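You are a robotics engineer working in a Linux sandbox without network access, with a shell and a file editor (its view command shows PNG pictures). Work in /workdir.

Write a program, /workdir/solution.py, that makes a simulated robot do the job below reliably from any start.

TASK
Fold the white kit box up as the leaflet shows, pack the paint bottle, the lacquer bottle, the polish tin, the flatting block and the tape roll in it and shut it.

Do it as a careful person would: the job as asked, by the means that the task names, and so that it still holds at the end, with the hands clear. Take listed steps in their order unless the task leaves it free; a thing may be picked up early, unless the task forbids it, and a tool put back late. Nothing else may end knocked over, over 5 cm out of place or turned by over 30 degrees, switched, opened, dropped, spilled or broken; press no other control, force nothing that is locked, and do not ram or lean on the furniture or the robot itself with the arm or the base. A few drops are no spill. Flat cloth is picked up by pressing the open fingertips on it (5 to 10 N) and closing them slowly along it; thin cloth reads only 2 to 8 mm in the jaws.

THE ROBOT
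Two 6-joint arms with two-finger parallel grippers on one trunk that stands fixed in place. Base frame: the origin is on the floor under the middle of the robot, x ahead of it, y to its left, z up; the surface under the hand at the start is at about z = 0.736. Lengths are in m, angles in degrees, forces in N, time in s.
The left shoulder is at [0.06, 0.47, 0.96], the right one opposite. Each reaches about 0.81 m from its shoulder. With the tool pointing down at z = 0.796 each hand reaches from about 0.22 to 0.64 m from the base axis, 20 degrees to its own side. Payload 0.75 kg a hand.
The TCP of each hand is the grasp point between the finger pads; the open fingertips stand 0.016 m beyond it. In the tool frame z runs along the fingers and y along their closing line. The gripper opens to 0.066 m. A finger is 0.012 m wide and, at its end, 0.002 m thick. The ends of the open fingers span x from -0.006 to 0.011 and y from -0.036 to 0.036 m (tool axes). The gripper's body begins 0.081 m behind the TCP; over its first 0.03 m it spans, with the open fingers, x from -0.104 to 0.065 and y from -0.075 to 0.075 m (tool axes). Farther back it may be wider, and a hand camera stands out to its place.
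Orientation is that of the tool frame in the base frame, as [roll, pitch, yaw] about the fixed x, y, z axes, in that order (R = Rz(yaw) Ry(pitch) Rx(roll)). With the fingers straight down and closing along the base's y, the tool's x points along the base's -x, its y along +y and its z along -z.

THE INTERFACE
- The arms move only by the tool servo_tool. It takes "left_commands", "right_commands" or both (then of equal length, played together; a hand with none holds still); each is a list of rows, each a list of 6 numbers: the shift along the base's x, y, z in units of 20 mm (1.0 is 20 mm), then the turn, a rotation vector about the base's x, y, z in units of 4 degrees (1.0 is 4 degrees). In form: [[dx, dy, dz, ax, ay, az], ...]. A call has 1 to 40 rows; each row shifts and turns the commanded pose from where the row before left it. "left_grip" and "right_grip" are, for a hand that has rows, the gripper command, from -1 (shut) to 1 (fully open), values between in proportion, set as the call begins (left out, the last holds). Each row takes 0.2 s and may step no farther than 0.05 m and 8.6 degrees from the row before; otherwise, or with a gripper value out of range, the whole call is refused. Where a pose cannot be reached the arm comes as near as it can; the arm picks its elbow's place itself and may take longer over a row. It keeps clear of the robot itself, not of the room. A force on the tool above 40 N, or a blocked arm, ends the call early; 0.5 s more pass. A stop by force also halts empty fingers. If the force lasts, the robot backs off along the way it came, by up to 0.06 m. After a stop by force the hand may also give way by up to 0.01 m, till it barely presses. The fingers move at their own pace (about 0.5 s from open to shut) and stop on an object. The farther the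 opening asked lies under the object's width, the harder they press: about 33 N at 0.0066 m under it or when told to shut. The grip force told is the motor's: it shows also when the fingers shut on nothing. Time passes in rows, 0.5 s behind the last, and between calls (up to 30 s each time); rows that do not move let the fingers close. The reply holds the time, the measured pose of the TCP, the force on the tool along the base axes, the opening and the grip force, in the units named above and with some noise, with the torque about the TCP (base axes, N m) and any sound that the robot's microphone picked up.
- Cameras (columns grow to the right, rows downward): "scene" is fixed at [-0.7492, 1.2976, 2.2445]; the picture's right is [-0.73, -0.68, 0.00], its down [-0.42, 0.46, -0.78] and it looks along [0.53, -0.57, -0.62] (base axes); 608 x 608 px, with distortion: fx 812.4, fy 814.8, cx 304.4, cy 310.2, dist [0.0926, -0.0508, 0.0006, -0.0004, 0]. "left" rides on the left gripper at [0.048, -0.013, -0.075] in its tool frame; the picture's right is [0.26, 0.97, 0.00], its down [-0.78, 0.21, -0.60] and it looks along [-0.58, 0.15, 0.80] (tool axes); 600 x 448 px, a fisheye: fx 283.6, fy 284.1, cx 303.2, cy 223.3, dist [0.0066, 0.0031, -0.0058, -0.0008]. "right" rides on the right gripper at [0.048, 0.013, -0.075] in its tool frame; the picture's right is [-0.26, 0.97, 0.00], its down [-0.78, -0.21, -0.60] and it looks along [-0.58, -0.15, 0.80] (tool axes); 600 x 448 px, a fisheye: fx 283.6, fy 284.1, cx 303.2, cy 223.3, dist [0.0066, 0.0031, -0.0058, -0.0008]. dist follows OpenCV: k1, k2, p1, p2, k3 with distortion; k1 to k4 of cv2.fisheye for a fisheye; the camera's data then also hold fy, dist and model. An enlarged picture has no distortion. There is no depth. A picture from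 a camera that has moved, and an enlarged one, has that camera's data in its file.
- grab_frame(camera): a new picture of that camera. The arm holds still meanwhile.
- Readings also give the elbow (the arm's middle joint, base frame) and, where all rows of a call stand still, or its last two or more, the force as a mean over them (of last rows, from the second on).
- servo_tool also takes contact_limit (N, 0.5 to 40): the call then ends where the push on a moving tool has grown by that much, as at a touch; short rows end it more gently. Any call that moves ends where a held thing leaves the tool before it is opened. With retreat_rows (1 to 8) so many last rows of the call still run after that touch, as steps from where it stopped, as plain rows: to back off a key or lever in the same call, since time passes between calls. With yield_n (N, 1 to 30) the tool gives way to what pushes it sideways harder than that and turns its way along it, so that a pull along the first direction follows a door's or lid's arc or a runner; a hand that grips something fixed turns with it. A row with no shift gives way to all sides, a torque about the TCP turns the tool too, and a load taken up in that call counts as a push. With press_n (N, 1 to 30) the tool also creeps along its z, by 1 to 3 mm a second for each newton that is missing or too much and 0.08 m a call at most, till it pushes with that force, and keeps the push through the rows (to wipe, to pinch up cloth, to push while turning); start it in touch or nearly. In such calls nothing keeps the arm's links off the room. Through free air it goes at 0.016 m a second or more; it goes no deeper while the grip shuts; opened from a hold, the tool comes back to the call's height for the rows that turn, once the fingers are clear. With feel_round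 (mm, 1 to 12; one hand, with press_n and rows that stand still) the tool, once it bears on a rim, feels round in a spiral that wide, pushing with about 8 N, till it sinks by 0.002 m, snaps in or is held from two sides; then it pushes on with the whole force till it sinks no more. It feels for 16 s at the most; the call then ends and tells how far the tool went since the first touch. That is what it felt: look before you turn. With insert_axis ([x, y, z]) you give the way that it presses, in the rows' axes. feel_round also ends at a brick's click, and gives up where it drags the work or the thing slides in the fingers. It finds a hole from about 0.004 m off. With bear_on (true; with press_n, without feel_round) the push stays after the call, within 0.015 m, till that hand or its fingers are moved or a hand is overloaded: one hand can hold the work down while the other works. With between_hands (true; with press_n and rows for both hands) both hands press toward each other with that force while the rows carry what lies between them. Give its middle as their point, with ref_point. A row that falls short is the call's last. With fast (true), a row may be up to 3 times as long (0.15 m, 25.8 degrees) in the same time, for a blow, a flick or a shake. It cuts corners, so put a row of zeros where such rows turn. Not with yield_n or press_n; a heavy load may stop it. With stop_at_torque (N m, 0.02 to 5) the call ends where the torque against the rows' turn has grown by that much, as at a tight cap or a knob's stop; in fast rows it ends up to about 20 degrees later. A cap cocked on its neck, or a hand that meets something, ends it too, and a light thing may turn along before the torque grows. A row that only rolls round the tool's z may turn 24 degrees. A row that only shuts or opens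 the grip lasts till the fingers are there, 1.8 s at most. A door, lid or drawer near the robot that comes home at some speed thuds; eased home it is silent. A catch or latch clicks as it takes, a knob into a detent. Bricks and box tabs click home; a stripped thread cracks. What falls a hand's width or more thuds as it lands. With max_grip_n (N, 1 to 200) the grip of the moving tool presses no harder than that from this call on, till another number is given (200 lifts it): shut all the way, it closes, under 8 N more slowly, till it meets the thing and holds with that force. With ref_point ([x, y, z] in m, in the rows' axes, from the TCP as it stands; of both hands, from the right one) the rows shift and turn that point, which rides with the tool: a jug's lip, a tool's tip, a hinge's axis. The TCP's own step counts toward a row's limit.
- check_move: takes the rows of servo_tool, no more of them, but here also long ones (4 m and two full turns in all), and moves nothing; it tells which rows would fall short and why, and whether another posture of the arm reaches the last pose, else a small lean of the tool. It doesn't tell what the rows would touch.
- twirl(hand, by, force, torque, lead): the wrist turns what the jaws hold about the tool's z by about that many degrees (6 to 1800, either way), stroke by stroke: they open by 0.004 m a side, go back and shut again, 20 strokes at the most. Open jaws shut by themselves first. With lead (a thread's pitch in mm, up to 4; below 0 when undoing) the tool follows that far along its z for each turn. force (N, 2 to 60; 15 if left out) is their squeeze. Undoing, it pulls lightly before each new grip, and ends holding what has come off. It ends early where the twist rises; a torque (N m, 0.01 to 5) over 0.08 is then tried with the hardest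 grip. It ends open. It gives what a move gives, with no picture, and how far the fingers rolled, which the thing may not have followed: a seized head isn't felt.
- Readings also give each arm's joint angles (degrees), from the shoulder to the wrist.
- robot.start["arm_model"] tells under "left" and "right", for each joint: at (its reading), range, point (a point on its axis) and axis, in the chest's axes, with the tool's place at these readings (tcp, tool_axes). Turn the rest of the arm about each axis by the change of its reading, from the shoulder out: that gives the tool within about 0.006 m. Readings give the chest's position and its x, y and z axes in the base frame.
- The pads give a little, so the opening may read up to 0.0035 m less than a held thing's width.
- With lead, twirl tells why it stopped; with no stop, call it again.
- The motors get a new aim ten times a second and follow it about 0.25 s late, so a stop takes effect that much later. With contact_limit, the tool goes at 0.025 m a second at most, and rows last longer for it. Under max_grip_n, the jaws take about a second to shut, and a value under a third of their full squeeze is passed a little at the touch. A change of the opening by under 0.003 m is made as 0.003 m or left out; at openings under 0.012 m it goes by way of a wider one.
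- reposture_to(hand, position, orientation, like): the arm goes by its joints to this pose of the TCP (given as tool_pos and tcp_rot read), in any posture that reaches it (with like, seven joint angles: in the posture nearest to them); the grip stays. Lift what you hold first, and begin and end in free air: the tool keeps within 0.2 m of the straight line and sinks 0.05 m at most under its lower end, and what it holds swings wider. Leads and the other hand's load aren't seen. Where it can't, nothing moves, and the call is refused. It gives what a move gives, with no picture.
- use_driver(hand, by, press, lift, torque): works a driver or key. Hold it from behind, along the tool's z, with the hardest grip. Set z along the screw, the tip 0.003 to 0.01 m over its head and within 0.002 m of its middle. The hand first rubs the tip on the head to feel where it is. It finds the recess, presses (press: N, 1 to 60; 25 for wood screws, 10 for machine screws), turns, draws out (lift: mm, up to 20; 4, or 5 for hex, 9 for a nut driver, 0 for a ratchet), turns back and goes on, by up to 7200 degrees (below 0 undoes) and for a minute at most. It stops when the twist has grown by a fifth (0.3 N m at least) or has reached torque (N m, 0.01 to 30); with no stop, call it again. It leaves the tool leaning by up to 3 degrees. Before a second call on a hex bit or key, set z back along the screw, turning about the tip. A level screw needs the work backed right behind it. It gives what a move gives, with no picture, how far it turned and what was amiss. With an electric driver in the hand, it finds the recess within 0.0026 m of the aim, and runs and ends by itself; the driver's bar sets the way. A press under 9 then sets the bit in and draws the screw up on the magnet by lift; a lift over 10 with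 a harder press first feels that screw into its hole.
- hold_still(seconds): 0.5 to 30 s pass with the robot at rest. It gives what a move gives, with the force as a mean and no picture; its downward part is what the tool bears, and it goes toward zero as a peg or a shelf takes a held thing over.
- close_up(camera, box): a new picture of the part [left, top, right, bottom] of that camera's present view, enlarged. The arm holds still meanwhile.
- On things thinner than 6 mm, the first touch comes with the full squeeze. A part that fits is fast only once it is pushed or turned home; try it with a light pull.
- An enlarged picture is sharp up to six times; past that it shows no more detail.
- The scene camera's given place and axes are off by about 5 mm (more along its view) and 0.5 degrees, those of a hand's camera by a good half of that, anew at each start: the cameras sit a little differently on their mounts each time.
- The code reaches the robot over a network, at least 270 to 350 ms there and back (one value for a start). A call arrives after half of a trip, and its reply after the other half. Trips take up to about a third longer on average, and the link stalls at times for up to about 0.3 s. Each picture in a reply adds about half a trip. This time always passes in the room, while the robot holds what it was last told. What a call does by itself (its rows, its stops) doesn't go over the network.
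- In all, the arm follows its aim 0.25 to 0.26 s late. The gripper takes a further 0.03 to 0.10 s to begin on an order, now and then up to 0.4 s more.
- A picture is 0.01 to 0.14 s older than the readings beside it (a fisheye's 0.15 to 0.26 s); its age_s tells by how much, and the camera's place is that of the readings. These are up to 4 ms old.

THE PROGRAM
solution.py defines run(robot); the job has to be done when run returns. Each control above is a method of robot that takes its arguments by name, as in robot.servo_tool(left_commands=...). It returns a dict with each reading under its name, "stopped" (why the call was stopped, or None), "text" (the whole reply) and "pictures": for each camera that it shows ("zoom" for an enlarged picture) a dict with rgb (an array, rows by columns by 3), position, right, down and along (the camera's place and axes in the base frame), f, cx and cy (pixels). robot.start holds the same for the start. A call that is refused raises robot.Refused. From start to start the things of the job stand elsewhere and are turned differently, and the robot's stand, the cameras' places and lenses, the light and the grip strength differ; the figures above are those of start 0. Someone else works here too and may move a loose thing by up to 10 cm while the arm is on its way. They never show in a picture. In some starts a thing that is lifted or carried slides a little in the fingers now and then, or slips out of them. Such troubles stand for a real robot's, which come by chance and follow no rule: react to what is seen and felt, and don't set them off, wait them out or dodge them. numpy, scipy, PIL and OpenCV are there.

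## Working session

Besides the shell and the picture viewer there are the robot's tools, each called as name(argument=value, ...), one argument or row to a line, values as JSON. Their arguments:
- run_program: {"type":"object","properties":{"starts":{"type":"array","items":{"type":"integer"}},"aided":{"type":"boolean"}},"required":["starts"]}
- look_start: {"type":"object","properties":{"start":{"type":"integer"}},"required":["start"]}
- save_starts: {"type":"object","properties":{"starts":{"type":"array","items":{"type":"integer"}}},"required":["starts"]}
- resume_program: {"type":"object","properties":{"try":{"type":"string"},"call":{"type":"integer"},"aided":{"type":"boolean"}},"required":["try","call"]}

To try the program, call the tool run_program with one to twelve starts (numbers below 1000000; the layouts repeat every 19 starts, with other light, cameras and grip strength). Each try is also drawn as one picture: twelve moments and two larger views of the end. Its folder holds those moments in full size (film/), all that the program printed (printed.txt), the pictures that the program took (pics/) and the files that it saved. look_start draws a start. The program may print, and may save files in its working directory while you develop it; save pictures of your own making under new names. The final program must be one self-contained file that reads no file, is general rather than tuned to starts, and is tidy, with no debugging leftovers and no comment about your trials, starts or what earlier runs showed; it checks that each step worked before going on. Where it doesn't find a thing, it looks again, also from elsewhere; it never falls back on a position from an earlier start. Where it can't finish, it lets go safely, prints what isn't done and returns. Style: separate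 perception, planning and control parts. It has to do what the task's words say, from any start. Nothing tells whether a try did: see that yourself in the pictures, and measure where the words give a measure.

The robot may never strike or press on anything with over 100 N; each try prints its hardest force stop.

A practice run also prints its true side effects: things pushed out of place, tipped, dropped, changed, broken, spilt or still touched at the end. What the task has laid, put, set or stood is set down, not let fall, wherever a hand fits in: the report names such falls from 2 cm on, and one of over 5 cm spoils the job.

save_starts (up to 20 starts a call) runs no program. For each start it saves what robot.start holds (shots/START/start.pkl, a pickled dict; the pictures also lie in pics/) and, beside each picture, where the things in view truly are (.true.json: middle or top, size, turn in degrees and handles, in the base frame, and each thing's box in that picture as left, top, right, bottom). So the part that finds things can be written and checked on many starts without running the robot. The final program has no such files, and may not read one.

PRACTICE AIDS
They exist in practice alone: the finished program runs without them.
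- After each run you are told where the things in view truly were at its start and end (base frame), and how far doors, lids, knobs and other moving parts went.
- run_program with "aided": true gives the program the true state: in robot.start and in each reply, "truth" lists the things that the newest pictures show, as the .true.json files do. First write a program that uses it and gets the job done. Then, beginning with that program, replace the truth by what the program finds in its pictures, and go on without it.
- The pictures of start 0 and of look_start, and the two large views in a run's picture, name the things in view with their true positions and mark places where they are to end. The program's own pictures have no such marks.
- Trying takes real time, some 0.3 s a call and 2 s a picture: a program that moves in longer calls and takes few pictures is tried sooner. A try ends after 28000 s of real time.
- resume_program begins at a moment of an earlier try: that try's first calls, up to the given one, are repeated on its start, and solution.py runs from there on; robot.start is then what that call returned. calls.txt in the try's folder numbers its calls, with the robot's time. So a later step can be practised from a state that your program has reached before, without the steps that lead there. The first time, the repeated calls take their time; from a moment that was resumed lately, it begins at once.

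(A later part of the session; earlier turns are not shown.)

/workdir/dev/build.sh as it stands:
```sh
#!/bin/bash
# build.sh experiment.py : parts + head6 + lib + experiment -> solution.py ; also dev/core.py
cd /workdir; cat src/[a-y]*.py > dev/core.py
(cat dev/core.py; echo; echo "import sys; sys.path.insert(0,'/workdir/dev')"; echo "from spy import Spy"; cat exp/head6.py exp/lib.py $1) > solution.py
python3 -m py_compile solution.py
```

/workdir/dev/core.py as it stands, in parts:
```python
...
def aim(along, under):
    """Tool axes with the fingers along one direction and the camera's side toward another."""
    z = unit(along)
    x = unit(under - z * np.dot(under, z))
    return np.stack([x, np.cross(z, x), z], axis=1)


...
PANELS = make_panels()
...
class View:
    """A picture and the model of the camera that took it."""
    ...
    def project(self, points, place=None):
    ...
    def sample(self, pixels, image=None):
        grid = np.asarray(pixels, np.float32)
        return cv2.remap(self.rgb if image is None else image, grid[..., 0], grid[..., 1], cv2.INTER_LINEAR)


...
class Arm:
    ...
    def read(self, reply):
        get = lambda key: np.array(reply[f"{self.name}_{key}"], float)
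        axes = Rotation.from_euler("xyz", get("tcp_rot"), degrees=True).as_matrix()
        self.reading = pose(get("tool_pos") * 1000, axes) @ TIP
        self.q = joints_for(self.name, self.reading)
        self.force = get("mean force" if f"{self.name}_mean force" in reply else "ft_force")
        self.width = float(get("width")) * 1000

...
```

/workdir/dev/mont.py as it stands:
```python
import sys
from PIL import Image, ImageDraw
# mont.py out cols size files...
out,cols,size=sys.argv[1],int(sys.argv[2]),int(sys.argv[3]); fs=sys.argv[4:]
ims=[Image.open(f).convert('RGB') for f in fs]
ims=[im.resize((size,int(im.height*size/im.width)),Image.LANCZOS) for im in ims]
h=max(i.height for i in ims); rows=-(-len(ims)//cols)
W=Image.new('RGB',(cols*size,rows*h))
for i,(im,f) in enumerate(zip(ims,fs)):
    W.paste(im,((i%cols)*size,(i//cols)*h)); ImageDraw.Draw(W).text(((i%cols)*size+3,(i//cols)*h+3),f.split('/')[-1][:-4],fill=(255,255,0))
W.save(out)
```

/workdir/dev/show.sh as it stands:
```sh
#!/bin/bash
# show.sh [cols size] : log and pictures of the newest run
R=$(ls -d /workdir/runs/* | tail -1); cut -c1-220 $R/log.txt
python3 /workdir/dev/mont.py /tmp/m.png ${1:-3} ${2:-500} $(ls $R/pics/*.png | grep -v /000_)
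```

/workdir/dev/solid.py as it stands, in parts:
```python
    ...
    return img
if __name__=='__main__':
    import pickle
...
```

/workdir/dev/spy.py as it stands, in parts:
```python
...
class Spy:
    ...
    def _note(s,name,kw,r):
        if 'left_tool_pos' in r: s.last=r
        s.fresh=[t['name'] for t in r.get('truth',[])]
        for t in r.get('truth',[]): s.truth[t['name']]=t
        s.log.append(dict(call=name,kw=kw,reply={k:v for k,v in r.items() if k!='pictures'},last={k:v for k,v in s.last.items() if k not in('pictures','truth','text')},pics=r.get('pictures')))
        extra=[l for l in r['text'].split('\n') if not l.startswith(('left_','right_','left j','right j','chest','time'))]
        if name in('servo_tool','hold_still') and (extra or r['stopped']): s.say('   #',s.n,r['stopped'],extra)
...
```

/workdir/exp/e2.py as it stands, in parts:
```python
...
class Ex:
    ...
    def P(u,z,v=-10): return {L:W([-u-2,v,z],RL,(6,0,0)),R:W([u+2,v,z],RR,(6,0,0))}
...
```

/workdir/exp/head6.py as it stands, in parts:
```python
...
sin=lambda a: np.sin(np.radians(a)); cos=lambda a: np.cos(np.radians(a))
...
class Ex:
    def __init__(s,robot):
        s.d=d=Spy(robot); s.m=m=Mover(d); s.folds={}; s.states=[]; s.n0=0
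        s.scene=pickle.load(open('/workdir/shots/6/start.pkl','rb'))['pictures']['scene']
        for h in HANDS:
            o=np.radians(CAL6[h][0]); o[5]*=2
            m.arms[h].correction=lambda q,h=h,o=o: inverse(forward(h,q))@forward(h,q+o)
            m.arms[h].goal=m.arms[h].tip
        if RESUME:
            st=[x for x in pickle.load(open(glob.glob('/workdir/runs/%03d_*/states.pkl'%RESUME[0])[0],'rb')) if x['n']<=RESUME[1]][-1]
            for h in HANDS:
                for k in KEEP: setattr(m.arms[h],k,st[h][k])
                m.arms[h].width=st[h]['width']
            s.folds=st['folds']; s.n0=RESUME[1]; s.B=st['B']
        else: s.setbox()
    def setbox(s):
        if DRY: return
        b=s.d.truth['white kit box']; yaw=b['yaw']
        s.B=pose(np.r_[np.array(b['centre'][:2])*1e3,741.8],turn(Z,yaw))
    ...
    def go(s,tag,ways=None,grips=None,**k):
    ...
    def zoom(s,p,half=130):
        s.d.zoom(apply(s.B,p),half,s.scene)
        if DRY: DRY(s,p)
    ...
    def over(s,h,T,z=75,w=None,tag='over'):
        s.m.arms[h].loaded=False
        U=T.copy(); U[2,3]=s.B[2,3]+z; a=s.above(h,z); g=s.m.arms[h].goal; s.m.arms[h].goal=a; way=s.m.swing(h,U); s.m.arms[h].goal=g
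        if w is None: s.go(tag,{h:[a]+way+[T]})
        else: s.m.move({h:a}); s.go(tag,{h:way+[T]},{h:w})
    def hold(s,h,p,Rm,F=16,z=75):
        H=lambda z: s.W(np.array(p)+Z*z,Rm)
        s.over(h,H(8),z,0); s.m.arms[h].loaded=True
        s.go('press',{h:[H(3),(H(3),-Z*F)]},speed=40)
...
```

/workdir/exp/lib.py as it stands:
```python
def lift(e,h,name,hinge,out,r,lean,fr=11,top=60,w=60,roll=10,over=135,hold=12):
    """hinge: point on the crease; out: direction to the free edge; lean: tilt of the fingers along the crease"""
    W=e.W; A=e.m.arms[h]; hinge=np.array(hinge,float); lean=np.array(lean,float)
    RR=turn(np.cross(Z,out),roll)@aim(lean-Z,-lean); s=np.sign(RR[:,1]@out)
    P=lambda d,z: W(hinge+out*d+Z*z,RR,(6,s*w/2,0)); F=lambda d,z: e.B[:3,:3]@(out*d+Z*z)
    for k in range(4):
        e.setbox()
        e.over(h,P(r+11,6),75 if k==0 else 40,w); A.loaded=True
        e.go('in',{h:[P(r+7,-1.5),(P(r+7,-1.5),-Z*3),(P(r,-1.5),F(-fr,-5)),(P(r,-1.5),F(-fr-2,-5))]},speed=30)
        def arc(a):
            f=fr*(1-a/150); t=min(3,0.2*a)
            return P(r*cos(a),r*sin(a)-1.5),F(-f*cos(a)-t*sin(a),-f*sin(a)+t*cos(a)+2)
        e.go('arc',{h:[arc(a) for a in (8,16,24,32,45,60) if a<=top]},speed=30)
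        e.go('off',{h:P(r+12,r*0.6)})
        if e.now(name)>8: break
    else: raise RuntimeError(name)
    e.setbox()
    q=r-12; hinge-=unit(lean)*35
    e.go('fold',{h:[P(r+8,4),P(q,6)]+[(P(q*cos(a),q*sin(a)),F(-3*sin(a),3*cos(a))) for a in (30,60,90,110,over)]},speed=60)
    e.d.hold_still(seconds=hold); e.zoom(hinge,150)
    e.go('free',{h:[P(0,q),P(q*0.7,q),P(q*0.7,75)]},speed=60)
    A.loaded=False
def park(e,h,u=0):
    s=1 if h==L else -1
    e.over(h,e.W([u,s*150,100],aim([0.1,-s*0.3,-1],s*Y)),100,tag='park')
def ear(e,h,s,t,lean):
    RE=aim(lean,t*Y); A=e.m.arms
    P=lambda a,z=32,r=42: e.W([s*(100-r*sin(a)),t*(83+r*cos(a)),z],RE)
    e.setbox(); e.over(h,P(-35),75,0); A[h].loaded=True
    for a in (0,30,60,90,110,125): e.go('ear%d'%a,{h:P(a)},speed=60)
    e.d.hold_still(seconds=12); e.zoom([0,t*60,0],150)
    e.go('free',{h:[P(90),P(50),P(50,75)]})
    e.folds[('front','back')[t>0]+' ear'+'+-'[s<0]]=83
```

```bash
cd /workdir; dev/show.sh 4 450 | grep -v over
```

```text
26 press l [40 -6 3] e[ 0 -1 0] F[ 6 -6 21] w0 | rs=77.5 box [400, -49, 742] 1 0
TRY 0.22 10 8 6
29 in r [-117 -6 7] e[1 0 2] F[-16 -14 12] w61 | rs=77.5 box [400, -49, 742] 1 0
30 a4 r [-114 -3 10] e[1 3 2] F[-11 -3 -10] w61 | ls=3.7 rs=77.4 box [403, -47, 742] 0 0
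31 a8 r [-113 -2 13] e[0 4 1] F[-10 0 -10] w61 | ls=6.5 rs=77.4 box [403, -47, 742] 0 0
32 a11 r [-112 -2 15] e[-1 4 0] F[-12 1 -12] w61 | ls=9.0 rs=77.4 box [404, -46, 742] 0 0
33 off r [-130 -3 38] e[0 3 1] F[ 6 10 -7] w60 | rs=77.4 box [404, -46, 742] 0 0
TRY 0.22 10 8 0
36 in r [-119 -7 7] e[-1 -1 2] F[-14 -10 13] w61 | rs=77.4 box [404, -46, 742] 0 0
37 a4 r [-116 -7 8] e[ 2 -1 0] F[-9 0 -8] w61 | ls=1.6 rs=77.4 box [404, -46, 742] 0 0
38 a8 r [-116 -6 11] e[ 2 0 -1] F[-12 -3 -10] w61 | ls=4.3 rs=77.4 box [404, -46, 742] 0 0
39 a11 r [-116 -6 14] e[ 2 0 -1] F[-12 -2 -11] w61 | ls=7.8 rs=77.4 box [404, -46, 742] 0 0
40 off r [-129 -5 39] e[1 1 2] F[ 6 11 -7] w60 | rs=77.4 box [404, -45, 742] 0 0
TRY 0.02 10 8 6
43 in r [-116 -6 6] e[2 0 2] F[-16 -15 14] w61 | rs=77.4 box [404, -45, 742] 0 0
44 a4 r [-115 -5 7] e[-1 1 0] F[-13 -4 -8] w61 | ls=1.4 rs=77.4 box [405, -45, 742] -1 0
45 a8 r [-115 -4 8] e[-3 2 -3] F[-12 -4 -9] w61 | ls=3.1 rs=77.4 box [405, -45, 742] -1 0
46 a11 r [-114 -4 12] e[-3 2 -2] F[-14 -1 -10] w61 | ls=6.9 rs=77.4 box [405, -45, 742] -1 0
47 off r [-129 -4 37] e[1 2 1] F[ 6 13 -7] w60 | rs=77.4 box [406, -44, 742] -1 0
TRY 0.02 2 8 6
50 in r [-117 -5 2] e[0 1 2] F[-18 -14 11] w60 | rs=77.4 box [406, -44, 742] -1 0
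51 a4 r [-116 -5 4] e[-2 1 0] F[-12 -2 -9] w61 | ls=2.1 rs=77.4 box [406, -44, 742] -1 0
52 a8 r [-116 -4 5] e[-4 2 -1] F[-14 -2 -10] w61 | ls=4.4 rs=77.4 box [406, -44, 742] -1 0
53 a11 r [-115 -4 8] e[-4 2 -2] F[-14 -2 -10] w62 | ls=7.4 rs=77.4 box [406, -44, 742] -1 0
54 off r [-128 -4 33] e[2 2 1] F[ 7 13 -7] w60 | rs=77.4 box [407, -43, 742] -1 0
TRY 0.22 2 8 6
57 in r [-117 -6 3] e[0 0 2] F[-18 -14 12] w60 | rs=77.4 box [407, -43, 742] -1 0
58 a4 r [-116 -5 5] e[-2 1 0] F[-16 -4 -8] w62 | ls=2.5 rs=77.4 box [407, -43, 742] -2 0
59 a8 r [-115 -4 6] e[-3 2 -2] F[-15 -2 -10] w62 | ls=4.2 rs=77.4 box [407, -43, 742] -2 0
60 a11 r [-115 -4 8] e[-4 2 -3] F[-14 -1 -10] w62 | ls=6.0 rs=77.4 box [407, -43, 742] -2 0
61 off r [-128 -6 32] e[ 1 0 -1] F[ 8 11 -8] w60 | rs=77.4 box [408, -43, 742] -2 0
TRY 0.1 5 4 3
64 in r [-126 -6 3] e[-9 0 1] F[-18 -18 17] w61 | rs=77.4 box [408, -43, 742] -2 0
65 a4 r [-117 -5 6] e[-1 1 0] F[-9 -7 -7] w61 | ls=1.4 rs=77.4 box [408, -42, 742] -2 0
66 a8 r [-117 -4 7] e[-2 2 -1] F[-10 -5 -8] w61 | ls=3.0 rs=77.4 box [408, -42, 742] -2 0
67 a11 r [-116 -4 9] e[-3 2 -3] F[ -8 -3 -10] w61 | ls=4.6 rs=77.4 box [408, -42, 742] -2 0
68 off r [-129 -4 34] e[1 2 0] F[ 8 12 -6] w60 | ls=0.7 rs=77.4 box [408, -42, 742] -2 0
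TRY 0.1 5 12 10
71 in r [-116 -7 3] e[ 1 -1 2] F[-18 -10 10] w61 | ls=0.7 rs=77.4 box [408, -42, 742] -2 0
72 a4 r [-112 -3 7] e[-1 3 2] F[-16 -2 -7] w62 | ls=4.9 rs=77.3 box [411, -41, 742] -3 0
73 a8 r [-112 -3 8] e[-3 3 0] F[-16 -1 -10] w62 | ls=6.4 rs=77.3 box [411, -41, 742] -3 0
74 a11 r [-112 -3 10] e[-5 3 -1] F[-17 0 -10] w62 | ls=8.5 rs=77.3 box [411, -40, 742] -3 0
75 off r [-129 -6 34] e[1 0 0] F[ 7 12 -7] w60 | rs=77.3 box [411, -40, 742] -3 0
TRY 0.1 5 8 12
78 in r [-117 -7 3] e[ 1 -1 2] F[-15 -14 12] w61 | rs=77.3 box [411, -40, 742] -3 0
79 a4 r [-115 -7 5] e[-1 -1 0] F[-12 -3 -9] w61 | ls=2.7 rs=77.3 box [411, -40, 742] -3 0
80 a8 r [-115 -7 7] e[-3 -1 -2] F[-13 -3 -9] w61 | ls=4.3 rs=77.3 box [412, -40, 742] -3 0
81 a11 r [-115 -7 8] e[-4 -1 -3] F[-15 -2 -10] w62 | ls=6.4 rs=77.3 box [412, -40, 742] -3 0
82 a20 r [-114 -6 15] e[-7 0 -5] F[-16 -3 -11] w62 | ls=13.6 rs=77.3 box [412, -40, 742] -3 0
83 a30 r [-110 -5 23] e[-9 1 -4] F[-16 -4 -7] w62 | ls=24.1 rs=77.3 box [412, -39, 742] -3 0
84 a40 r [-104 -5 34] e[-9 2 -1] F[-17 -6 -3] w62 | ls=37.1 rs=77.3 box [413, -39, 742] -3 0
85 a50 r [-95 -3 44] e[-7 3 3] F[-18 -8 4] w62 | ls=52.8 rs=77.3 box [413, -39, 742] -3 0
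86 off r [-129 -6 34] e[1 0 0] F[ 8 15 -5] w60 | ls=23.2 rs=77.3 box [413, -39, 742] -3 0
```

```bash
cd /workdir
python3 - <<'EOF'
p='/workdir/exp/lib.py'; s=open(p).read()
s=s.replace("fr=11,top=60,w=60,roll=10,over=135,hold=12","fr=8,top=45,w=60,roll=6,over=145,hold=14,od=9,skip=False")
s=s.replace("""        e.setbox()
        e.over(h,P(r+11,6)""","""        if skip: break
        e.setbox()
        e.over(h,P(r+11,6)""")
s=s.replace(",(P(r,-1.5),F(-fr-2,-5))]","]")
s=s.replace("f=fr*(1-a/150)","f=fr").replace("return P(r*cos(a),r*sin(a)-1.5)","return P(r*cos(a)-od*min(1,a/15)**0.5,r*sin(a)-1.5)").replace("(8,16,24,32,45,60)","(4,8,16,24,32,45,60)")
open(p,'w').write(s)
EOF
sed -i 's/def hold(s,h,p,Rm,F=16/def hold(s,h,p,Rm,F=20/' exp/head6.py
cat > exp/e13.py <<'EOF'
RESUME=(29,86)
def main(e):
    W=e.W; A=e.m.arms
    e.zoom([0,-60,0],150)
    lift(e,R,'left side',[-96.5,-20,0],-X,51,Y*0.22,skip=True); e.folds['side-']=83
    park(e,R,-100); e.setbox(); e.hold(L,[0,58,0],aim([0.1,-0.6,-1],Y),z=30)
    for s in (-1,1): ear(e,R,s,-1,[0.1,0.3,-1])
    park(e,R,0)
    e.zoom([0,-60,0],150)
EOF
dev/build.sh exp/e13.py; python3 dev/dry.py
```

```text
!! fold {'l rail/r f-': 11, 'l rail/r rail': 14}
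!! free {'l rail/r f-': 12}
!! ear125 {'l mount/r mount': 16}
```

resume_program(
  try="029_start6",
  call=86,
  aided=true,
)

```text
start 6: the program ran to its end; ended at 256 s after 33 calls; force stops 1, the hardest at 40 N; side effects: none; picture: runs/030_start6/film.png
truly, at the start (base frame, m): white kit box middle [0.39, -0.05, 0.742], turned 0.0 degrees; paint bottle middle [0.35, -0.336, 0.751], turned -85.0 degrees; white kit box inside top [0.39, -0.049, 0.743], turned 0.0 degrees; lacquer bottle middle [0.384, -0.455, 0.751], turned -91.0 degrees; polish tin middle [0.49, -0.34, 0.75], turned 131.0 degrees; flatting block middle [0.283, 0.336, 0.75], turned -37.0 degrees; tape roll middle [0.444, 0.369, 0.749], turned 100.0 degrees; white kit box back wall middle [0.39, 0.062, 0.742], turned to -0.0 degrees (shut 90.0, open 0.0); white kit box left back ear middle [0.268, 0.062, 0.742], turned to 0.0 degrees (shut 90.0, open 0.0); white kit box lid middle [0.39, 0.169, 0.742], turned to 0.0 degrees (shut 90.0, open 0.0); white kit box left lid wing middle [0.279, 0.172, 0.742], turned to 0.0 degrees (shut 90.0, open 0.0); white kit box left side middle [0.268, -0.05, 0.742], turned to 0.0 degrees (shut 90.0, open 0.0); white kit box right back ear middle [0.512, 0.061, 0.742], turned to 0.0 degrees (shut 90.0, open 0.0); white kit box right lid wing middle [0.502, 0.172, 0.742], turned to 0.0 degrees (shut 90.0, open 0.0); white kit box left front ear middle [0.268, -0.163, 0.742], turned to -0.0 degrees (shut 90.0, open 0.0); white kit box right side middle [0.512, -0.05, 0.742], turned to 0.0 degrees (shut 90.0, open 0.0)
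truly, at the end (base frame, m): white kit box middle [0.375, 0.009, 0.742], turned -5.0 degrees; paint bottle middle [0.35, -0.336, 0.751], turned -85.0 degrees; white kit box inside top [0.375, 0.011, 0.743], turned -5.0 degrees; lacquer bottle middle [0.384, -0.455, 0.751], turned -91.0 degrees; polish tin middle [0.49, -0.34, 0.75], turned 131.0 degrees; tape roll middle [0.445, 0.378, 0.749], turned 101.0 degrees; white kit box right side middle [0.478, 0.001, 0.767], turned to 73.5 degrees (shut 90.0, open 0.0); white kit box right back ear middle [0.487, 0.112, 0.767], turned to 0.3 degrees (shut 90.0, open 0.0); white kit box back wall middle [0.384, 0.121, 0.742], turned to -0.2 degrees (shut 90.0, open 0.0); white kit box right front ear middle [0.468, -0.111, 0.767], turned to 1.5 degrees (shut 90.0, open 0.0); white kit box inner wall middle [0.361, -0.16, 0.743], turned to 0.9 degrees (shut 90.0, open 0.0); white kit box wall top middle [0.363, -0.131, 0.742], turned to 0.8 degrees (shut 90.0, open 0.0); white kit box left side middle [0.276, 0.018, 0.768], turned to 84.5 degrees (shut 90.0, open 0.0); white kit box front wall middle [0.366, -0.102, 0.742], turned to 0.5 degrees (shut 90.0, open 0.0); white kit box left back ear middle [0.283, 0.129, 0.767], turned to -5.8 degrees (shut 90.0, open 0.0); white kit box left front ear middle [0.269, -0.095, 0.767], turned to 4.1 degrees (shut 90.0, open 0.0)
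truly, parts that move: white kit box back wall turns from 90 (shut) to 0 (open) degrees: -0 at the start, -0.4 to 2.3 on the way, -0.2 at the end; white kit box left back ear turns from 90 (shut) to 0 (open) degrees: 0 at the start, -5.8 to 0 on the way, -5.8 at the end; white kit box lid turns from 90 (shut) to 0 (open) degrees: 0 at the start, 0 to 0 on the way, -0 at the end; white kit box left lid wing turns from 90 (shut) to 0 (open) degrees: 0 at the start, 0 to 0 on the way, 0 at the end; white kit box left side turns from 90 (shut) to 0 (open) degrees: 0 at the start, 0 to 142.3 on the way, 84.5 at the end; white kit box right back ear turns from 90 (shut) to 0 (open) degrees: 0 at the start, 0 to 0.3 on the way, 0.3 at the end; white kit box right lid wing turns from 90 (shut) to 0 (open) degrees: 0 at the start, 0 to 0 on the way, 0 at the end; white kit box left front ear turns from 90 (shut) to 0 (open) degrees: -0 at the start, -17.5 to 17 on the way, 4.1 at the end
```

```bash
cd /workdir; dev/show.sh 4 450
```

```text
88 fold r [-39 -48 29] e[-4 1 2] F[-17 -13 12] w61 | lfe=-10.0 ls=140.4 rs=77.3 box [413, -39, 742] -3 0
91 free r [-93 -48 81] e[1 1 2] F[ 2 1 -7] w60 | lbe=-5.8 lfe=-5.8 ls=84.8 rs=77.3 box [413, -39, 742] -3 0
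92 park r [-100 -149 103] e[0 1 3] F[ 8 9 -3] w60 | lfe=-5.8 ls=84.8 rs=77.3 box [413, -39, 742] -3 0
94 over l [ 2 55 13] e[ 2 -3 5] F[0 0 4] w0 | lbe=-5.8 lfe=-5.8 ls=84.8 rs=77.3 box [409, -39, 742] -4 0
95 press l [-1 59 3] e[-1 1 0] F[ 13 -16 20] w0 | lbe=-5.8 lfe=-5.8 ls=84.8 rs=77.3 box [409, -38, 742] -4 0
97 over r [-125 -119 31] e[-1 -1 -1] F[2 2 6] w0 | lbe=-5.8 lfe=-5.8 ls=84.8 rs=77.2 box [408, -38, 742] -4 0
98 ear0 r [-100 -124 32] e[0 1 0] F[-3 -2 5] w0 | lbe=-5.8 lfe=7.1 ls=87.8 rs=77.2 box [408, -38, 742] -4 0
99 ear30 r [ -82 -121 31] e[-3 -1 -1] F[-12 -11 4] w0 | bw=0.6 fw=-2.4 iw=0.6 lbe=-5.8 lfe=14.4 ls=104.8 rs=77.2 wt=1.3 box [408, -38, 743] -4 1
100 ear60 r [ -71 -106 30] e[-7 -2 -2] F[-20 -16 10] w0 | bw=2.3 fw=-9.3 iw=3.4 lbe=-5.8 lfe=15.3 ls=125.6 rs=77.2 wt=3.7 box [410, -37, 745] -3 2
   # 15 stopped in row 3 (right hand): the force on the tool passed its limit at 40 N (the readings are from after the stop); the commanded pose is now the measured one ['stops so far: 1, the hardest at 40 N', 'stopped i
101 ear90 STOP r [-60 -98 30] e[0 0 0] F[5 5 5] w0 | bw=2.1 fw=-8.8 iw=2.7 lbe=-5.8 lfe=14.7 ls=125.1 rs=77.2 wt=4.1 box [420, -27, 745] -2 2
   # 16 None ['stops so far: 1, the hardest at 40 N']
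102 ear110 r [-60 -71 34] e[ 1 -3 2] F[-10 -14 3] w0 | bw=1.8 fw=-4.1 iw=1.2 lbe=-5.8 lfe=16.4 ls=107.8 rs=77.1 wt=1.0 box [435, -5, 745] -4 2
   # 17 None ['stops so far: 1, the hardest at 40 N']
103 ear125 r [-64 -61 34] e[ 2 -2 2] F[-11 -16 2] w0 | bw=1.7 fw=-4.2 iw=1.2 lbe=-5.8 lfe=17.0 ls=107.6 rs=77.1 wt=1.0 box [435, 2, 744] -6 2
   # 18 None ['stops so far: 1, the hardest at 40 N']
   # 20 None ['stops so far: 1, the hardest at 40 N']
106 free r [ -64 -105 84] e[3 5 9] F[ 0 1 -9] w0 | bw=-0.4 iw=0.9 lbe=-5.8 lfe=4.1 ls=85.4 rbe=0.3 rs=72.6 wt=0.8 box [421, -29, 742] 3 0
   # 21 None ['stops so far: 1, the hardest at 40 N']
   # 22 None ['stops so far: 1, the hardest at 40 N']
108 over r [ 127 -115 37] e[3 2 5] F[4 3 4] w0 | bw=-0.4 iw=0.9 lbe=-5.8 ls=84.9 rbe=0.3 rs=72.6 wt=0.8 box [421, -29, 742] 3 0
   # 23 None ['stops so far: 1, the hardest at 40 N']
109 ear0 r [ 103 -124 35] e[3 1 3] F[18 9 -4] w0 | fw=0.5 iw=0.9 lbe=-5.8 ls=84.8 rbe=0.3 rfe=2.3 rs=72.6 wt=0.8 box [411, -29, 742] 0 0
   # 24 None ['stops so far: 1, the hardest at 40 N']
110 ear30 r [ 84 -120 37] e[5 0 5] F[17 8 -4] w0 | fw=0.3 iw=0.9 lbe=-5.8 ls=84.7 rbe=0.3 rfe=3.4 rs=73.5 wt=0.8 box [399, -22, 742] -2 0
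   # 25 None ['stops so far: 1, the hardest at 40 N']
111 ear60 r [ 69 -104 38] e[5 0 6] F[16 8 -3] w0 | iw=0.9 lbe=-5.8 ls=84.6 rbe=0.3 rfe=2.5 rs=73.9 wt=0.8 box [386, -8, 742] -4 0
   # 26 None ['stops so far: 1, the hardest at 40 N']
112 ear90 r [ 63 -83 37] e[5 0 5] F[-13 -10 3] w0 | iw=0.9 lbe=-5.8 ls=84.6 rbe=0.3 rfe=1.8 rs=74.0 wt=0.8 box [378, 1, 742] -4 0
   # 27 None ['stops so far: 1, the hardest at 40 N']
113 ear110 r [ 63 -68 37] e[3 1 5] F[-13 -11 4] w0 | iw=0.9 lbe=-5.8 ls=84.6 rbe=0.3 rfe=1.5 rs=74.0 wt=0.8 box [376, 3, 742] -4 0
   # 28 None ['stops so far: 1, the hardest at 40 N']
114 ear125 r [ 68 -58 36] e[2 1 4] F[-14 -12 2] w0 | iw=0.9 lbe=-5.8 ls=84.5 rbe=0.3 rfe=1.4 rs=73.6 wt=0.8 box [378, 11, 742] -3 0
   # 29 None ['stops so far: 1, the hardest at 40 N']
   # 31 None ['stops so far: 1, the hardest at 40 N']
117 free r [ 69 -109 77] e[1 1 2] F[-2 -1 -7] w0 | fw=0.5 iw=0.9 lbe=-5.8 ls=84.5 rbe=0.3 rfe=1.5 rs=73.5 wt=0.8 box [375, 9, 742] -5 0
   # 32 None ['stops so far: 1, the hardest at 40 N']
118 park r [ 2 -150 104] e[2 0 4] F[13 8 -3] w0 | fw=0.5 iw=0.9 lbe=-5.8 ls=84.5 rbe=0.3 rfe=1.5 rs=73.5 wt=0.8 box [375, 9, 742] -5 0
```

View /tmp/m.png

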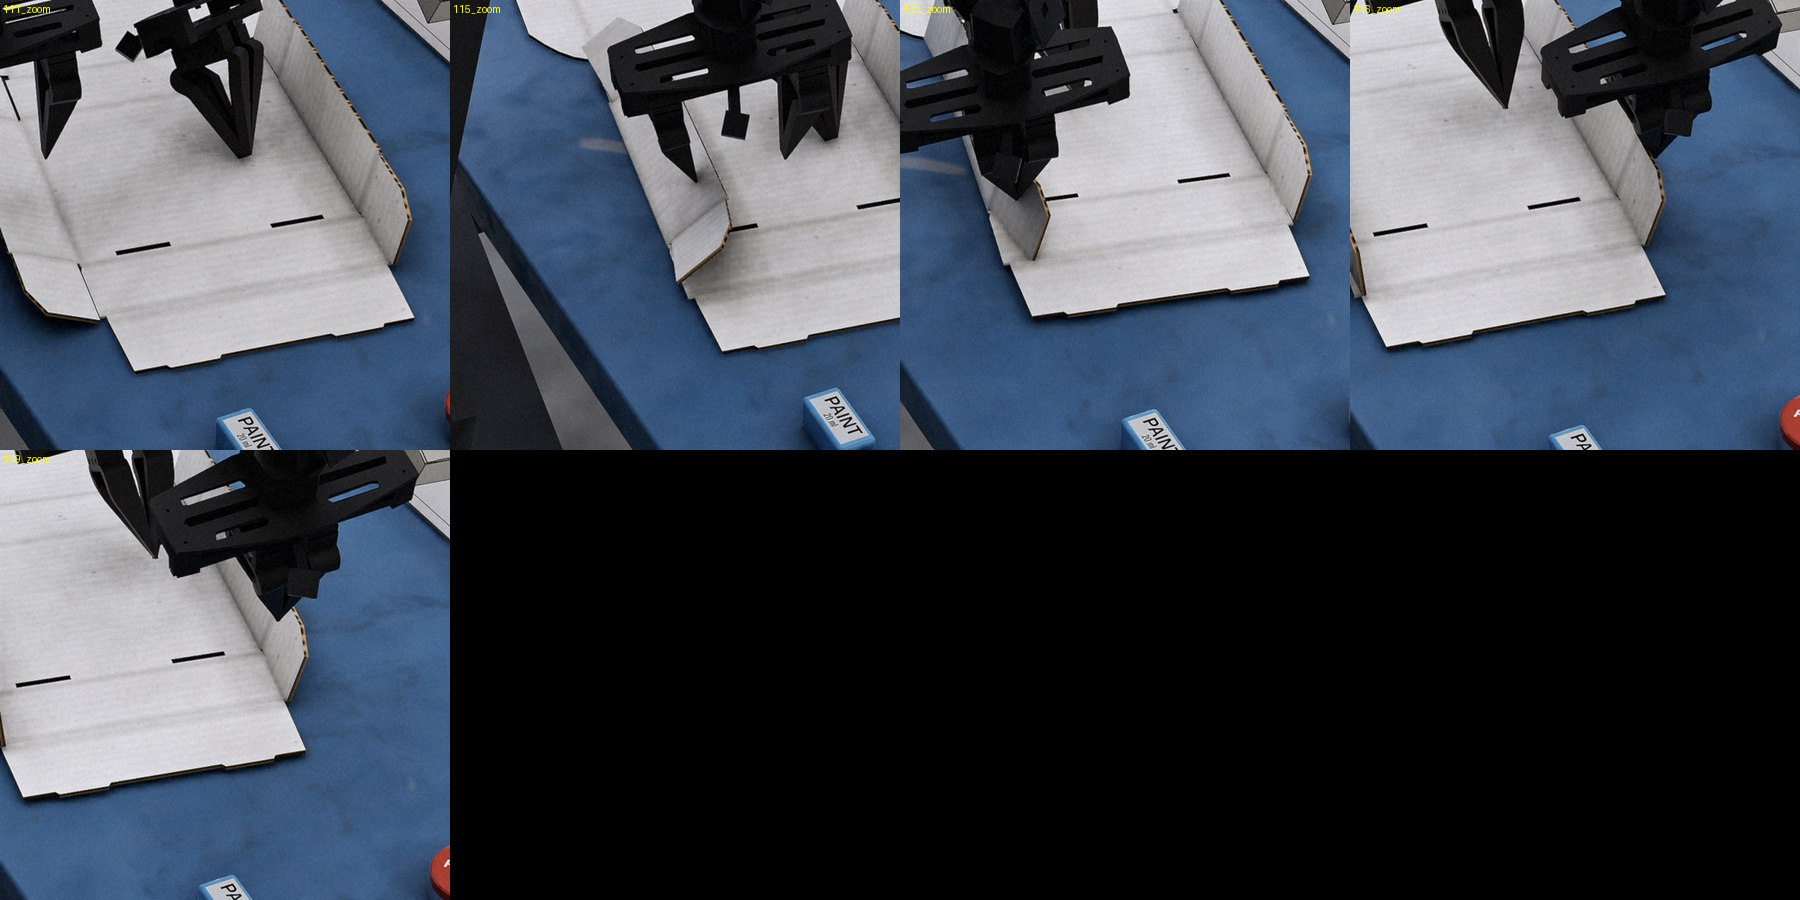

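```bash
cd /workdir
cat dev/top.py; cat > dev/lay.py <<'EOF'
import sys,json,pickle; sys.path.insert(0,'/workdir/dev')
from core import *
def things(s):
    d={}
    for c in ['scene','left','right']:
        for t in json.load(open(f'/workdir/shots/{s}/pics/000_{c}.true.json'))['things']: d.setdefault(t['name'],t)
    return d
if __name__=='__main__':
    out=[]
    for s in range(19):
        d=things(s); b=d['white kit box']; v=View(pickle.load(open(f'/workdir/shots/{s}/start.pkl','rb'))['pictures']['scene'])
        k=3.3; ys,xs=np.meshgrid(720-np.arange(440)*k,800-np.arange(210)*k)
        im=v.sample(v.project(np.stack([xs,ys,xs*0+b['centre'][2]*1e3],-1))).astype(np.uint8)[...,::-1].copy()
        px=lambda p: np.c_[(720-p[:,1])/k,(800-p[:,0])/k].astype(np.int32)
        for n,P in PANELS.items(): cv2.polylines(im,[px(P[3]+(410,-40))],True,(0,0,255),1)
        for n,t in d.items():
            if 'kit' not in n: cv2.circle(im,tuple(px(np.array([t['centre']])*1e3)[0].tolist()),10,(0,255,0),1)
        cv2.putText(im,'%d: %d %d %d'%(s,b['centre'][0]*1e3,b['centre'][1]*1e3,b['yaw']),(2,205),0,0.5,(0,255,255),1); out.append(im)
    out.append(im*0); cv2.imwrite('/tmp/m.png',np.vstack([np.hstack(out[i:i+4]) for i in range(0,20,4)]))
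EOF
python3 dev/lay.py
```

```text
import json,numpy as np,cv2
ims=[]
for s in range(19):
    c=json.load(open(f'shots/{s}/pics/000_scene.json')); im=cv2.imread(f'shots/{s}/pics/000_scene.png')
    b=json.load(open(f'shots/{s}/pics/000_scene.true.json'))['things'][0]
    Y,X=np.meshgrid(np.arange(.7,-.7,-.003),np.arange(.9,0.05,-.003))
    P=np.stack([X,Y,0*X+b['centre'][2]],-1)-c['position']
    x=P@c['right']/(P@c['along']); y=P@c['down']/(P@c['along']); r2=x*x+y*y; k=c['dist']; f=1+k[0]*r2+k[1]*r2*r2
    o=cv2.remap(im,(x*f*c['f']+c['cx']).astype('f4'),(y*f*c['fy']+c['cy']).astype('f4'),cv2.INTER_LINEAR)
    px=lambda x,y:(int((.7-y)/.003),int((.9-x)/.003))
    for sy in(.47,-.47): cv2.circle(o,px(.06,sy),int(.58/.003),(0,255,0),1)
    for gx in(.2,.3): cv2.line(o,px(gx,.7),px(gx,-.7),(0,255,255),1)
    cv2.putText(o,str(s),(5,25),0,1,(0,0,255),2); ims.append(o)
    print(s,c['position'],c['f'])
ims.append(ims[0]*0)
cv2.imwrite('/tmp/m.png',np.vstack([np.hstack(ims[i:i+4]) for i in range(0,20,4)]))
```

View /tmp/m.png

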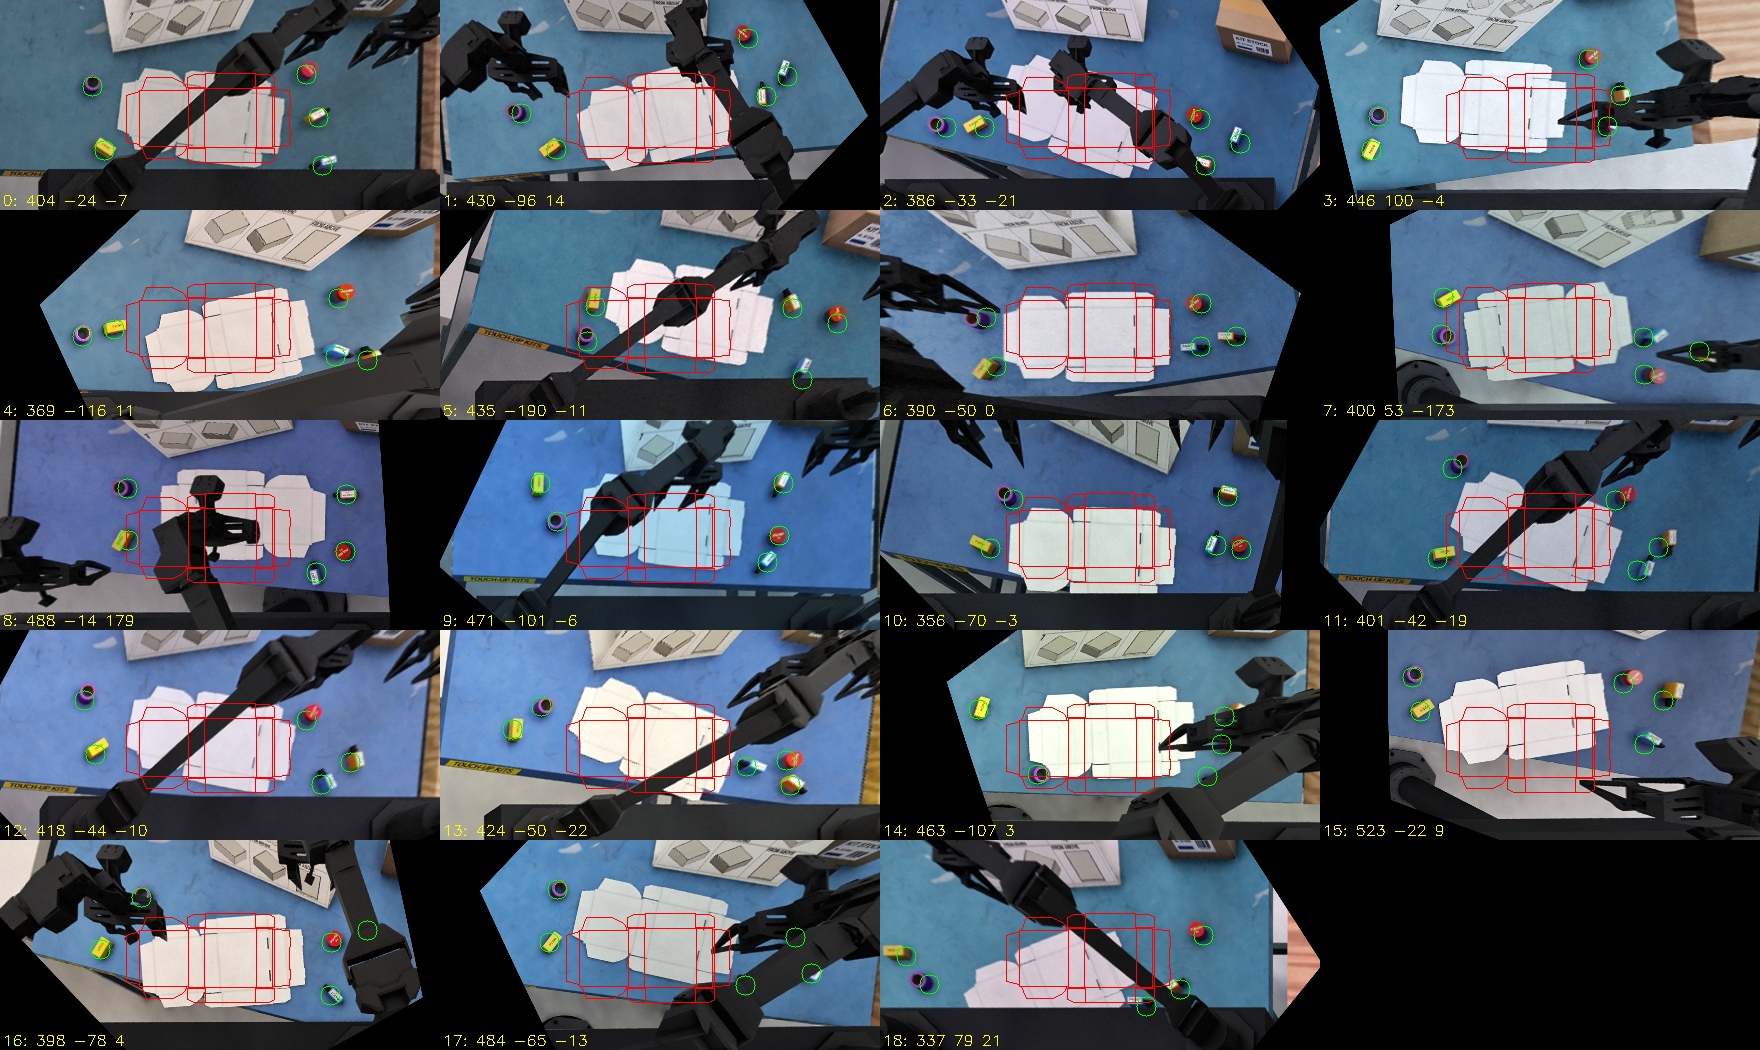

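```bash
cd /workdir && sed -i "s/'chest','time'))/'chest','time','stops so far'))/" dev/spy.py && python3 - <<'EOF'
p='/workdir/exp/lib.py'; s=open(p).read()
s=s[:s.index('def ear(')]+'''def ear(e,h,s,t,top=152,hold=12):
    A=e.m.arms; w=36; r=44
    def P(a,z=12,w=w):
        if s>0: lu=np.interp(a,[0,90,150],[0,0.1,0.5]); lv=np.interp(a,[0,90,150],[0.5,0.6,0.45])
        else: lu=np.interp(a,[0,60,90,150],[0.03,0,-0.15,-0.5]); lv=np.interp(a,[0,60,90,150],[0.15,0.35,0.45,0.4])
        RE=aim([lu,-t*lv,-1],t*Y); n=np.array([-s*cos(a),-t*sin(a),0])
        k=np.sign(RE[0,1])*s
        return e.W(np.array([s*(98-r*sin(a)),t*(83+r*cos(a)),z])-n*(1.5+6*abs(RE[:,0]@n)),RE,(0,k*w/2,0))
    e.setbox(); e.over(h,P(-25),75,w); A[h].loaded=True
    for a in (0,20,40,65,90): e.go('ear%d'%a,{h:P(a)},speed=60)
    e.go('shut',{h:P(95,w=0)},{h:0},speed=30)
    for a in (115,135,top): e.go('ear%d'%a,{h:P(a,w=0)},speed=60)
    e.d.hold_still(seconds=hold); e.zoom([0,t*60,0],150)
    e.go('free',{h:[P(120,w=0),P(90,w=0),P(55,w=0),P(55,75,w=0)]})
    e.folds[('front','back')[t>0]+' ear'+'+-'[s<0]]=88
'''
open(p,'w').write(s)
EOF
cat > exp/e13.py <<'EOF'
RESUME=(30,92)
def main(e):
    W=e.W; A=e.m.arms
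    e.zoom([0,-60,0],150)
    e.setbox(); e.hold(L,[0,68,0],aim([0.1,-0.65,-1],Y),z=55)
    for s in (-1,1): ear(e,R,s,-1)
    park(e,R,0)
    e.zoom([0,-60,0],150)
EOF
dev/build.sh exp/e13.py; python3 dev/dry.py
```

```text
!! ear152 {'l mount/r mount': 14}
!! ear135 {'r q5': 12}
!! ear152 {'r q5': 11}
!! free {'r q5': 13}
```

resume_program(
  try="030_start6",
  call=92,
  aided=true,
)

```text
start 6: the program ran to its end; ended at 268 s after 34 calls; force stops 0; side effects: kit box is still touched; picture: runs/031_start6/film.png
truly, at the start (base frame, m): white kit box middle [0.39, -0.05, 0.742], turned 0.0 degrees; paint bottle middle [0.35, -0.336, 0.751], turned -85.0 degrees; white kit box inside top [0.39, -0.049, 0.743], turned 0.0 degrees; lacquer bottle middle [0.384, -0.455, 0.751], turned -91.0 degrees; polish tin middle [0.49, -0.34, 0.75], turned 131.0 degrees; flatting block middle [0.283, 0.336, 0.75], turned -37.0 degrees; tape roll middle [0.444, 0.369, 0.749], turned 100.0 degrees; white kit box back wall middle [0.39, 0.062, 0.742], turned to -0.0 degrees (shut 90.0, open 0.0); white kit box left back ear middle [0.268, 0.062, 0.742], turned to 0.0 degrees (shut 90.0, open 0.0); white kit box lid middle [0.39, 0.169, 0.742], turned to 0.0 degrees (shut 90.0, open 0.0); white kit box left lid wing middle [0.279, 0.172, 0.742], turned to 0.0 degrees (shut 90.0, open 0.0); white kit box left side middle [0.268, -0.05, 0.742], turned to 0.0 degrees (shut 90.0, open 0.0); white kit box right back ear middle [0.512, 0.061, 0.742], turned to 0.0 degrees (shut 90.0, open 0.0); white kit box right lid wing middle [0.502, 0.172, 0.742], turned to 0.0 degrees (shut 90.0, open 0.0); white kit box left front ear middle [0.268, -0.163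, 0.742], turned to -0.0 degrees (shut 90.0, open 0.0); white kit box right side middle [0.512, -0.05, 0.742], turned to 0.0 degrees (shut 90.0, open 0.0)
truly, at the end (base frame, m): white kit box middle [0.414, -0.035, 0.742], turned 0.0 degrees; paint bottle middle [0.35, -0.336, 0.751], turned -85.0 degrees; white kit box inside top [0.414, -0.033, 0.743], turned 0.0 degrees; lacquer bottle middle [0.384, -0.455, 0.751], turned -91.0 degrees; polish tin middle [0.49, -0.34, 0.75], turned 131.0 degrees; flatting block middle [0.283, 0.336, 0.75], turned -37.0 degrees; tape roll middle [0.444, 0.369, 0.749], turned 100.0 degrees; white kit box back wall middle [0.413, 0.078, 0.742], turned to 0.0 degrees (shut 90.0, open 0.0); white kit box left back ear middle [0.31, 0.077, 0.767], turned to -5.8 degrees (shut 90.0, open 0.0); white kit box right back ear middle [0.522, 0.077, 0.764], turned to 0.0 degrees (shut 90.0, open 0.0); white kit box wall top middle [0.414, -0.176, 0.742], turned to 0.1 degrees (shut 90.0, open 0.0); white kit box inner wall middle [0.414, -0.204, 0.742], turned to -0.0 degrees (shut 90.0, open 0.0); white kit box left front ear middle [0.342, -0.118, 0.772], turned to 90.4 degrees (shut 90.0, open 0.0); white kit box front wall middle [0.414, -0.147, 0.742], turned to -0.0 degrees (shut 90.0, open 0.0); white kit box left side middle [0.313, -0.035, 0.767], turned to 81.3 degrees (shut 90.0, open 0.0); white kit box right side middle [0.522, -0.034, 0.765], turned to 62.3 degrees (shut 90.0, open 0.0)
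truly, parts that move: white kit box back wall turns from 90 (shut) to 0 (open) degrees: -0 at the start, -0 to -0 on the way, 0 at the end; white kit box left back ear turns from 90 (shut) to 0 (open) degrees: 0 at the start, -5.8 to 0 on the way, -5.8 at the end; white kit box lid turns from 90 (shut) to 0 (open) degrees: 0 at the start, 0 to 0 on the way, -0 at the end; white kit box left lid wing turns from 90 (shut) to 0 (open) degrees: 0 at the start, 0 to 0 on the way, 0 at the end; white kit box left side turns from 90 (shut) to 0 (open) degrees: 0 at the start, 0 to 142.3 on the way, 81.3 at the end; white kit box right back ear turns from 90 (shut) to 0 (open) degrees: 0 at the start, 0 to 0 on the way, 0 at the end; white kit box right lid wing turns from 90 (shut) to 0 (open) degrees: 0 at the start, 0 to 0 on the way, 0 at the end; white kit box left front ear turns from 90 (shut) to 0 (open) degrees: -0 at the start, -17.5 to 151.3 on the way, 90.4 at the end
```

```bash
cd /workdir; dev/show.sh 4 450
```

```text
95 over l [-1 68 8] e[-1 0 0] F[-8 7 6] w0 | lbe=-5.8 lfe=-5.8 ls=84.7 rs=77.2 box [408, -38, 742] -4 0
96 press l [-1 68 3] e[-1 0 0] F[ 13 -12 17] w0 | lbe=-5.8 lfe=-5.8 ls=84.7 rs=77.2 box [407, -38, 742] -4 0
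98 over r [-103 -122 11] e[ 0 -1 -2] F[2 3 5] w36 | lbe=-5.8 lfe=-5.8 ls=84.7 rs=77.2 box [407, -37, 742] -4 0
99 ear0 r [ -81 -127 11] e[ 0 0 -1] F[-9 -7 3] w36 | lbe=-5.8 lfe=-1.7 ls=84.7 rs=77.2 box [407, -37, 742] -4 0
100 ear20 r [ -70 -125 12] e[-2 1 0] F[-6 -3 5] w36 | lbe=-5.8 lfe=15.2 ls=85.7 rs=77.2 box [407, -37, 742] -4 0
101 ear40 r [ -57 -120 11] e[-2 0 -1] F[-6 -5 5] w36 | lbe=-5.8 lfe=36.5 ls=87.3 rs=77.2 box [407, -37, 742] -4 0
102 ear65 r [ -43 -107 10] e[-1 1 -1] F[-10 -7 3] w36 | lbe=-5.8 lfe=64.9 ls=87.4 rs=77.2 box [407, -37, 742] -4 0
103 ear90 r [-35 -90 9] e[ 1 0 -1] F[-10 -8 4] w36 | lbe=-5.8 lfe=90.9 ls=85.0 rs=77.2 box [407, -37, 742] -4 0
104 shut r [-51 -87 11] e[ 2 -1 -1] F[10 7 -9] w0 | lbe=-5.8 lfe=95.5 ls=84.7 rs=77.2 box [407, -37, 742] -4 0
105 ear115 r [-54 -71 12] e[ 1 -1 0] F[-10 -9 4] w0 | lbe=-5.8 lfe=115.7 ls=83.5 rs=77.2 box [407, -37, 742] -4 0
106 ear135 r [-62 -57 12] e[ 2 -2 0] F[-10 -9 4] w0 | lbe=-5.8 lfe=134.4 ls=83.1 rs=77.2 box [407, -37, 742] -4 0
107 ear152 r [-72 -46 12] e[ 2 -1 0] F[-10 -10 4] w0 | lbe=-5.8 lfe=151.2 ls=81.5 rs=77.2 box [407, -37, 742] -4 0
110 free r [ -64 -113 78] e[1 0 3] F[ 0 -2 -9] w0 | lbe=-5.8 lfe=90.5 ls=81.3 rs=77.2 box [407, -37, 742] -4 0
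112 over r [ 98 -123 9] e[-4 -2 -3] F[-7 -3 5] w36 | lbe=-5.8 ls=81.3 rs=77.2 box [407, -37, 742] -4 0
113 ear0 r [ 83 -127 13] e[2 0 1] F[15 6 -6] w36 | lbe=-5.8 ls=81.3 rfe=7.6 rs=77.5 box [407, -37, 742] -4 0
114 ear20 r [ 70 -126 13] e[2 0 1] F[14 6 -7] w36 | lbe=-5.8 ls=81.3 rfe=19.0 rs=83.3 box [407, -37, 742] -4 0
115 ear40 r [ 60 -121 13] e[ 4 -1 2] F[14 4 -6] w36 | lbe=-5.8 ls=81.3 rfe=36.0 rs=83.4 box [407, -37, 742] -4 0
116 ear65 r [ 46 -110 12] e[ 3 -2 2] F[13 4 -7] w36 | lbe=-5.8 lfe=90.5 rfe=60.9 rs=83.4 box [407, -37, 742] -4 0
117 ear90 r [ 38 -92 9] e[ 2 -3 -1] F[ 4 -1 5] w36 | lbe=-5.8 lfe=90.5 rfe=86.5 rs=77.9 box [407, -37, 742] -4 0
118 shut r [ 48 -84 10] e[-5 2 -2] F[-15 -6 8] w0 | lbe=-5.8 lfe=90.4 rfe=87.6 rs=76.0 box [412, -35, 742] -1 0
119 ear115 r [ 51 -69 9] e[-5 1 -3] F[ 6 6 -7] w0 | lbe=-5.8 lfe=90.4 rfe=101.7 rs=76.8 box [414, -35, 742] 0 0
120 ear135 r [ 59 -50 12] e[-5 5 0] F[-12 -6 6] w0 | lbe=-5.8 lfe=90.4 rfe=120.7 rs=71.1 box [414, -35, 742] 0 0
121 ear152 r [ 71 -40 13] e[-3 6 1] F[-11 -7 7] w0 | lbe=-5.8 lfe=90.4 ls=81.3 rfe=132.9 rs=58.7 box [414, -35, 742] 0 0
124 free r [ 67 -113 76] e[1 0 1] F[-2 -1 -9] w0 | lbe=-5.8 ls=81.3 rfe=69.0 rs=62.3 box [414, -35, 742] 0 0
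125 park r [ 2 -150 102] e[2 0 2] F[12 7 -3] w0 | lbe=-5.8 lfe=90.4 ls=81.3 rs=62.3 box [414, -35, 742] 0 0
```

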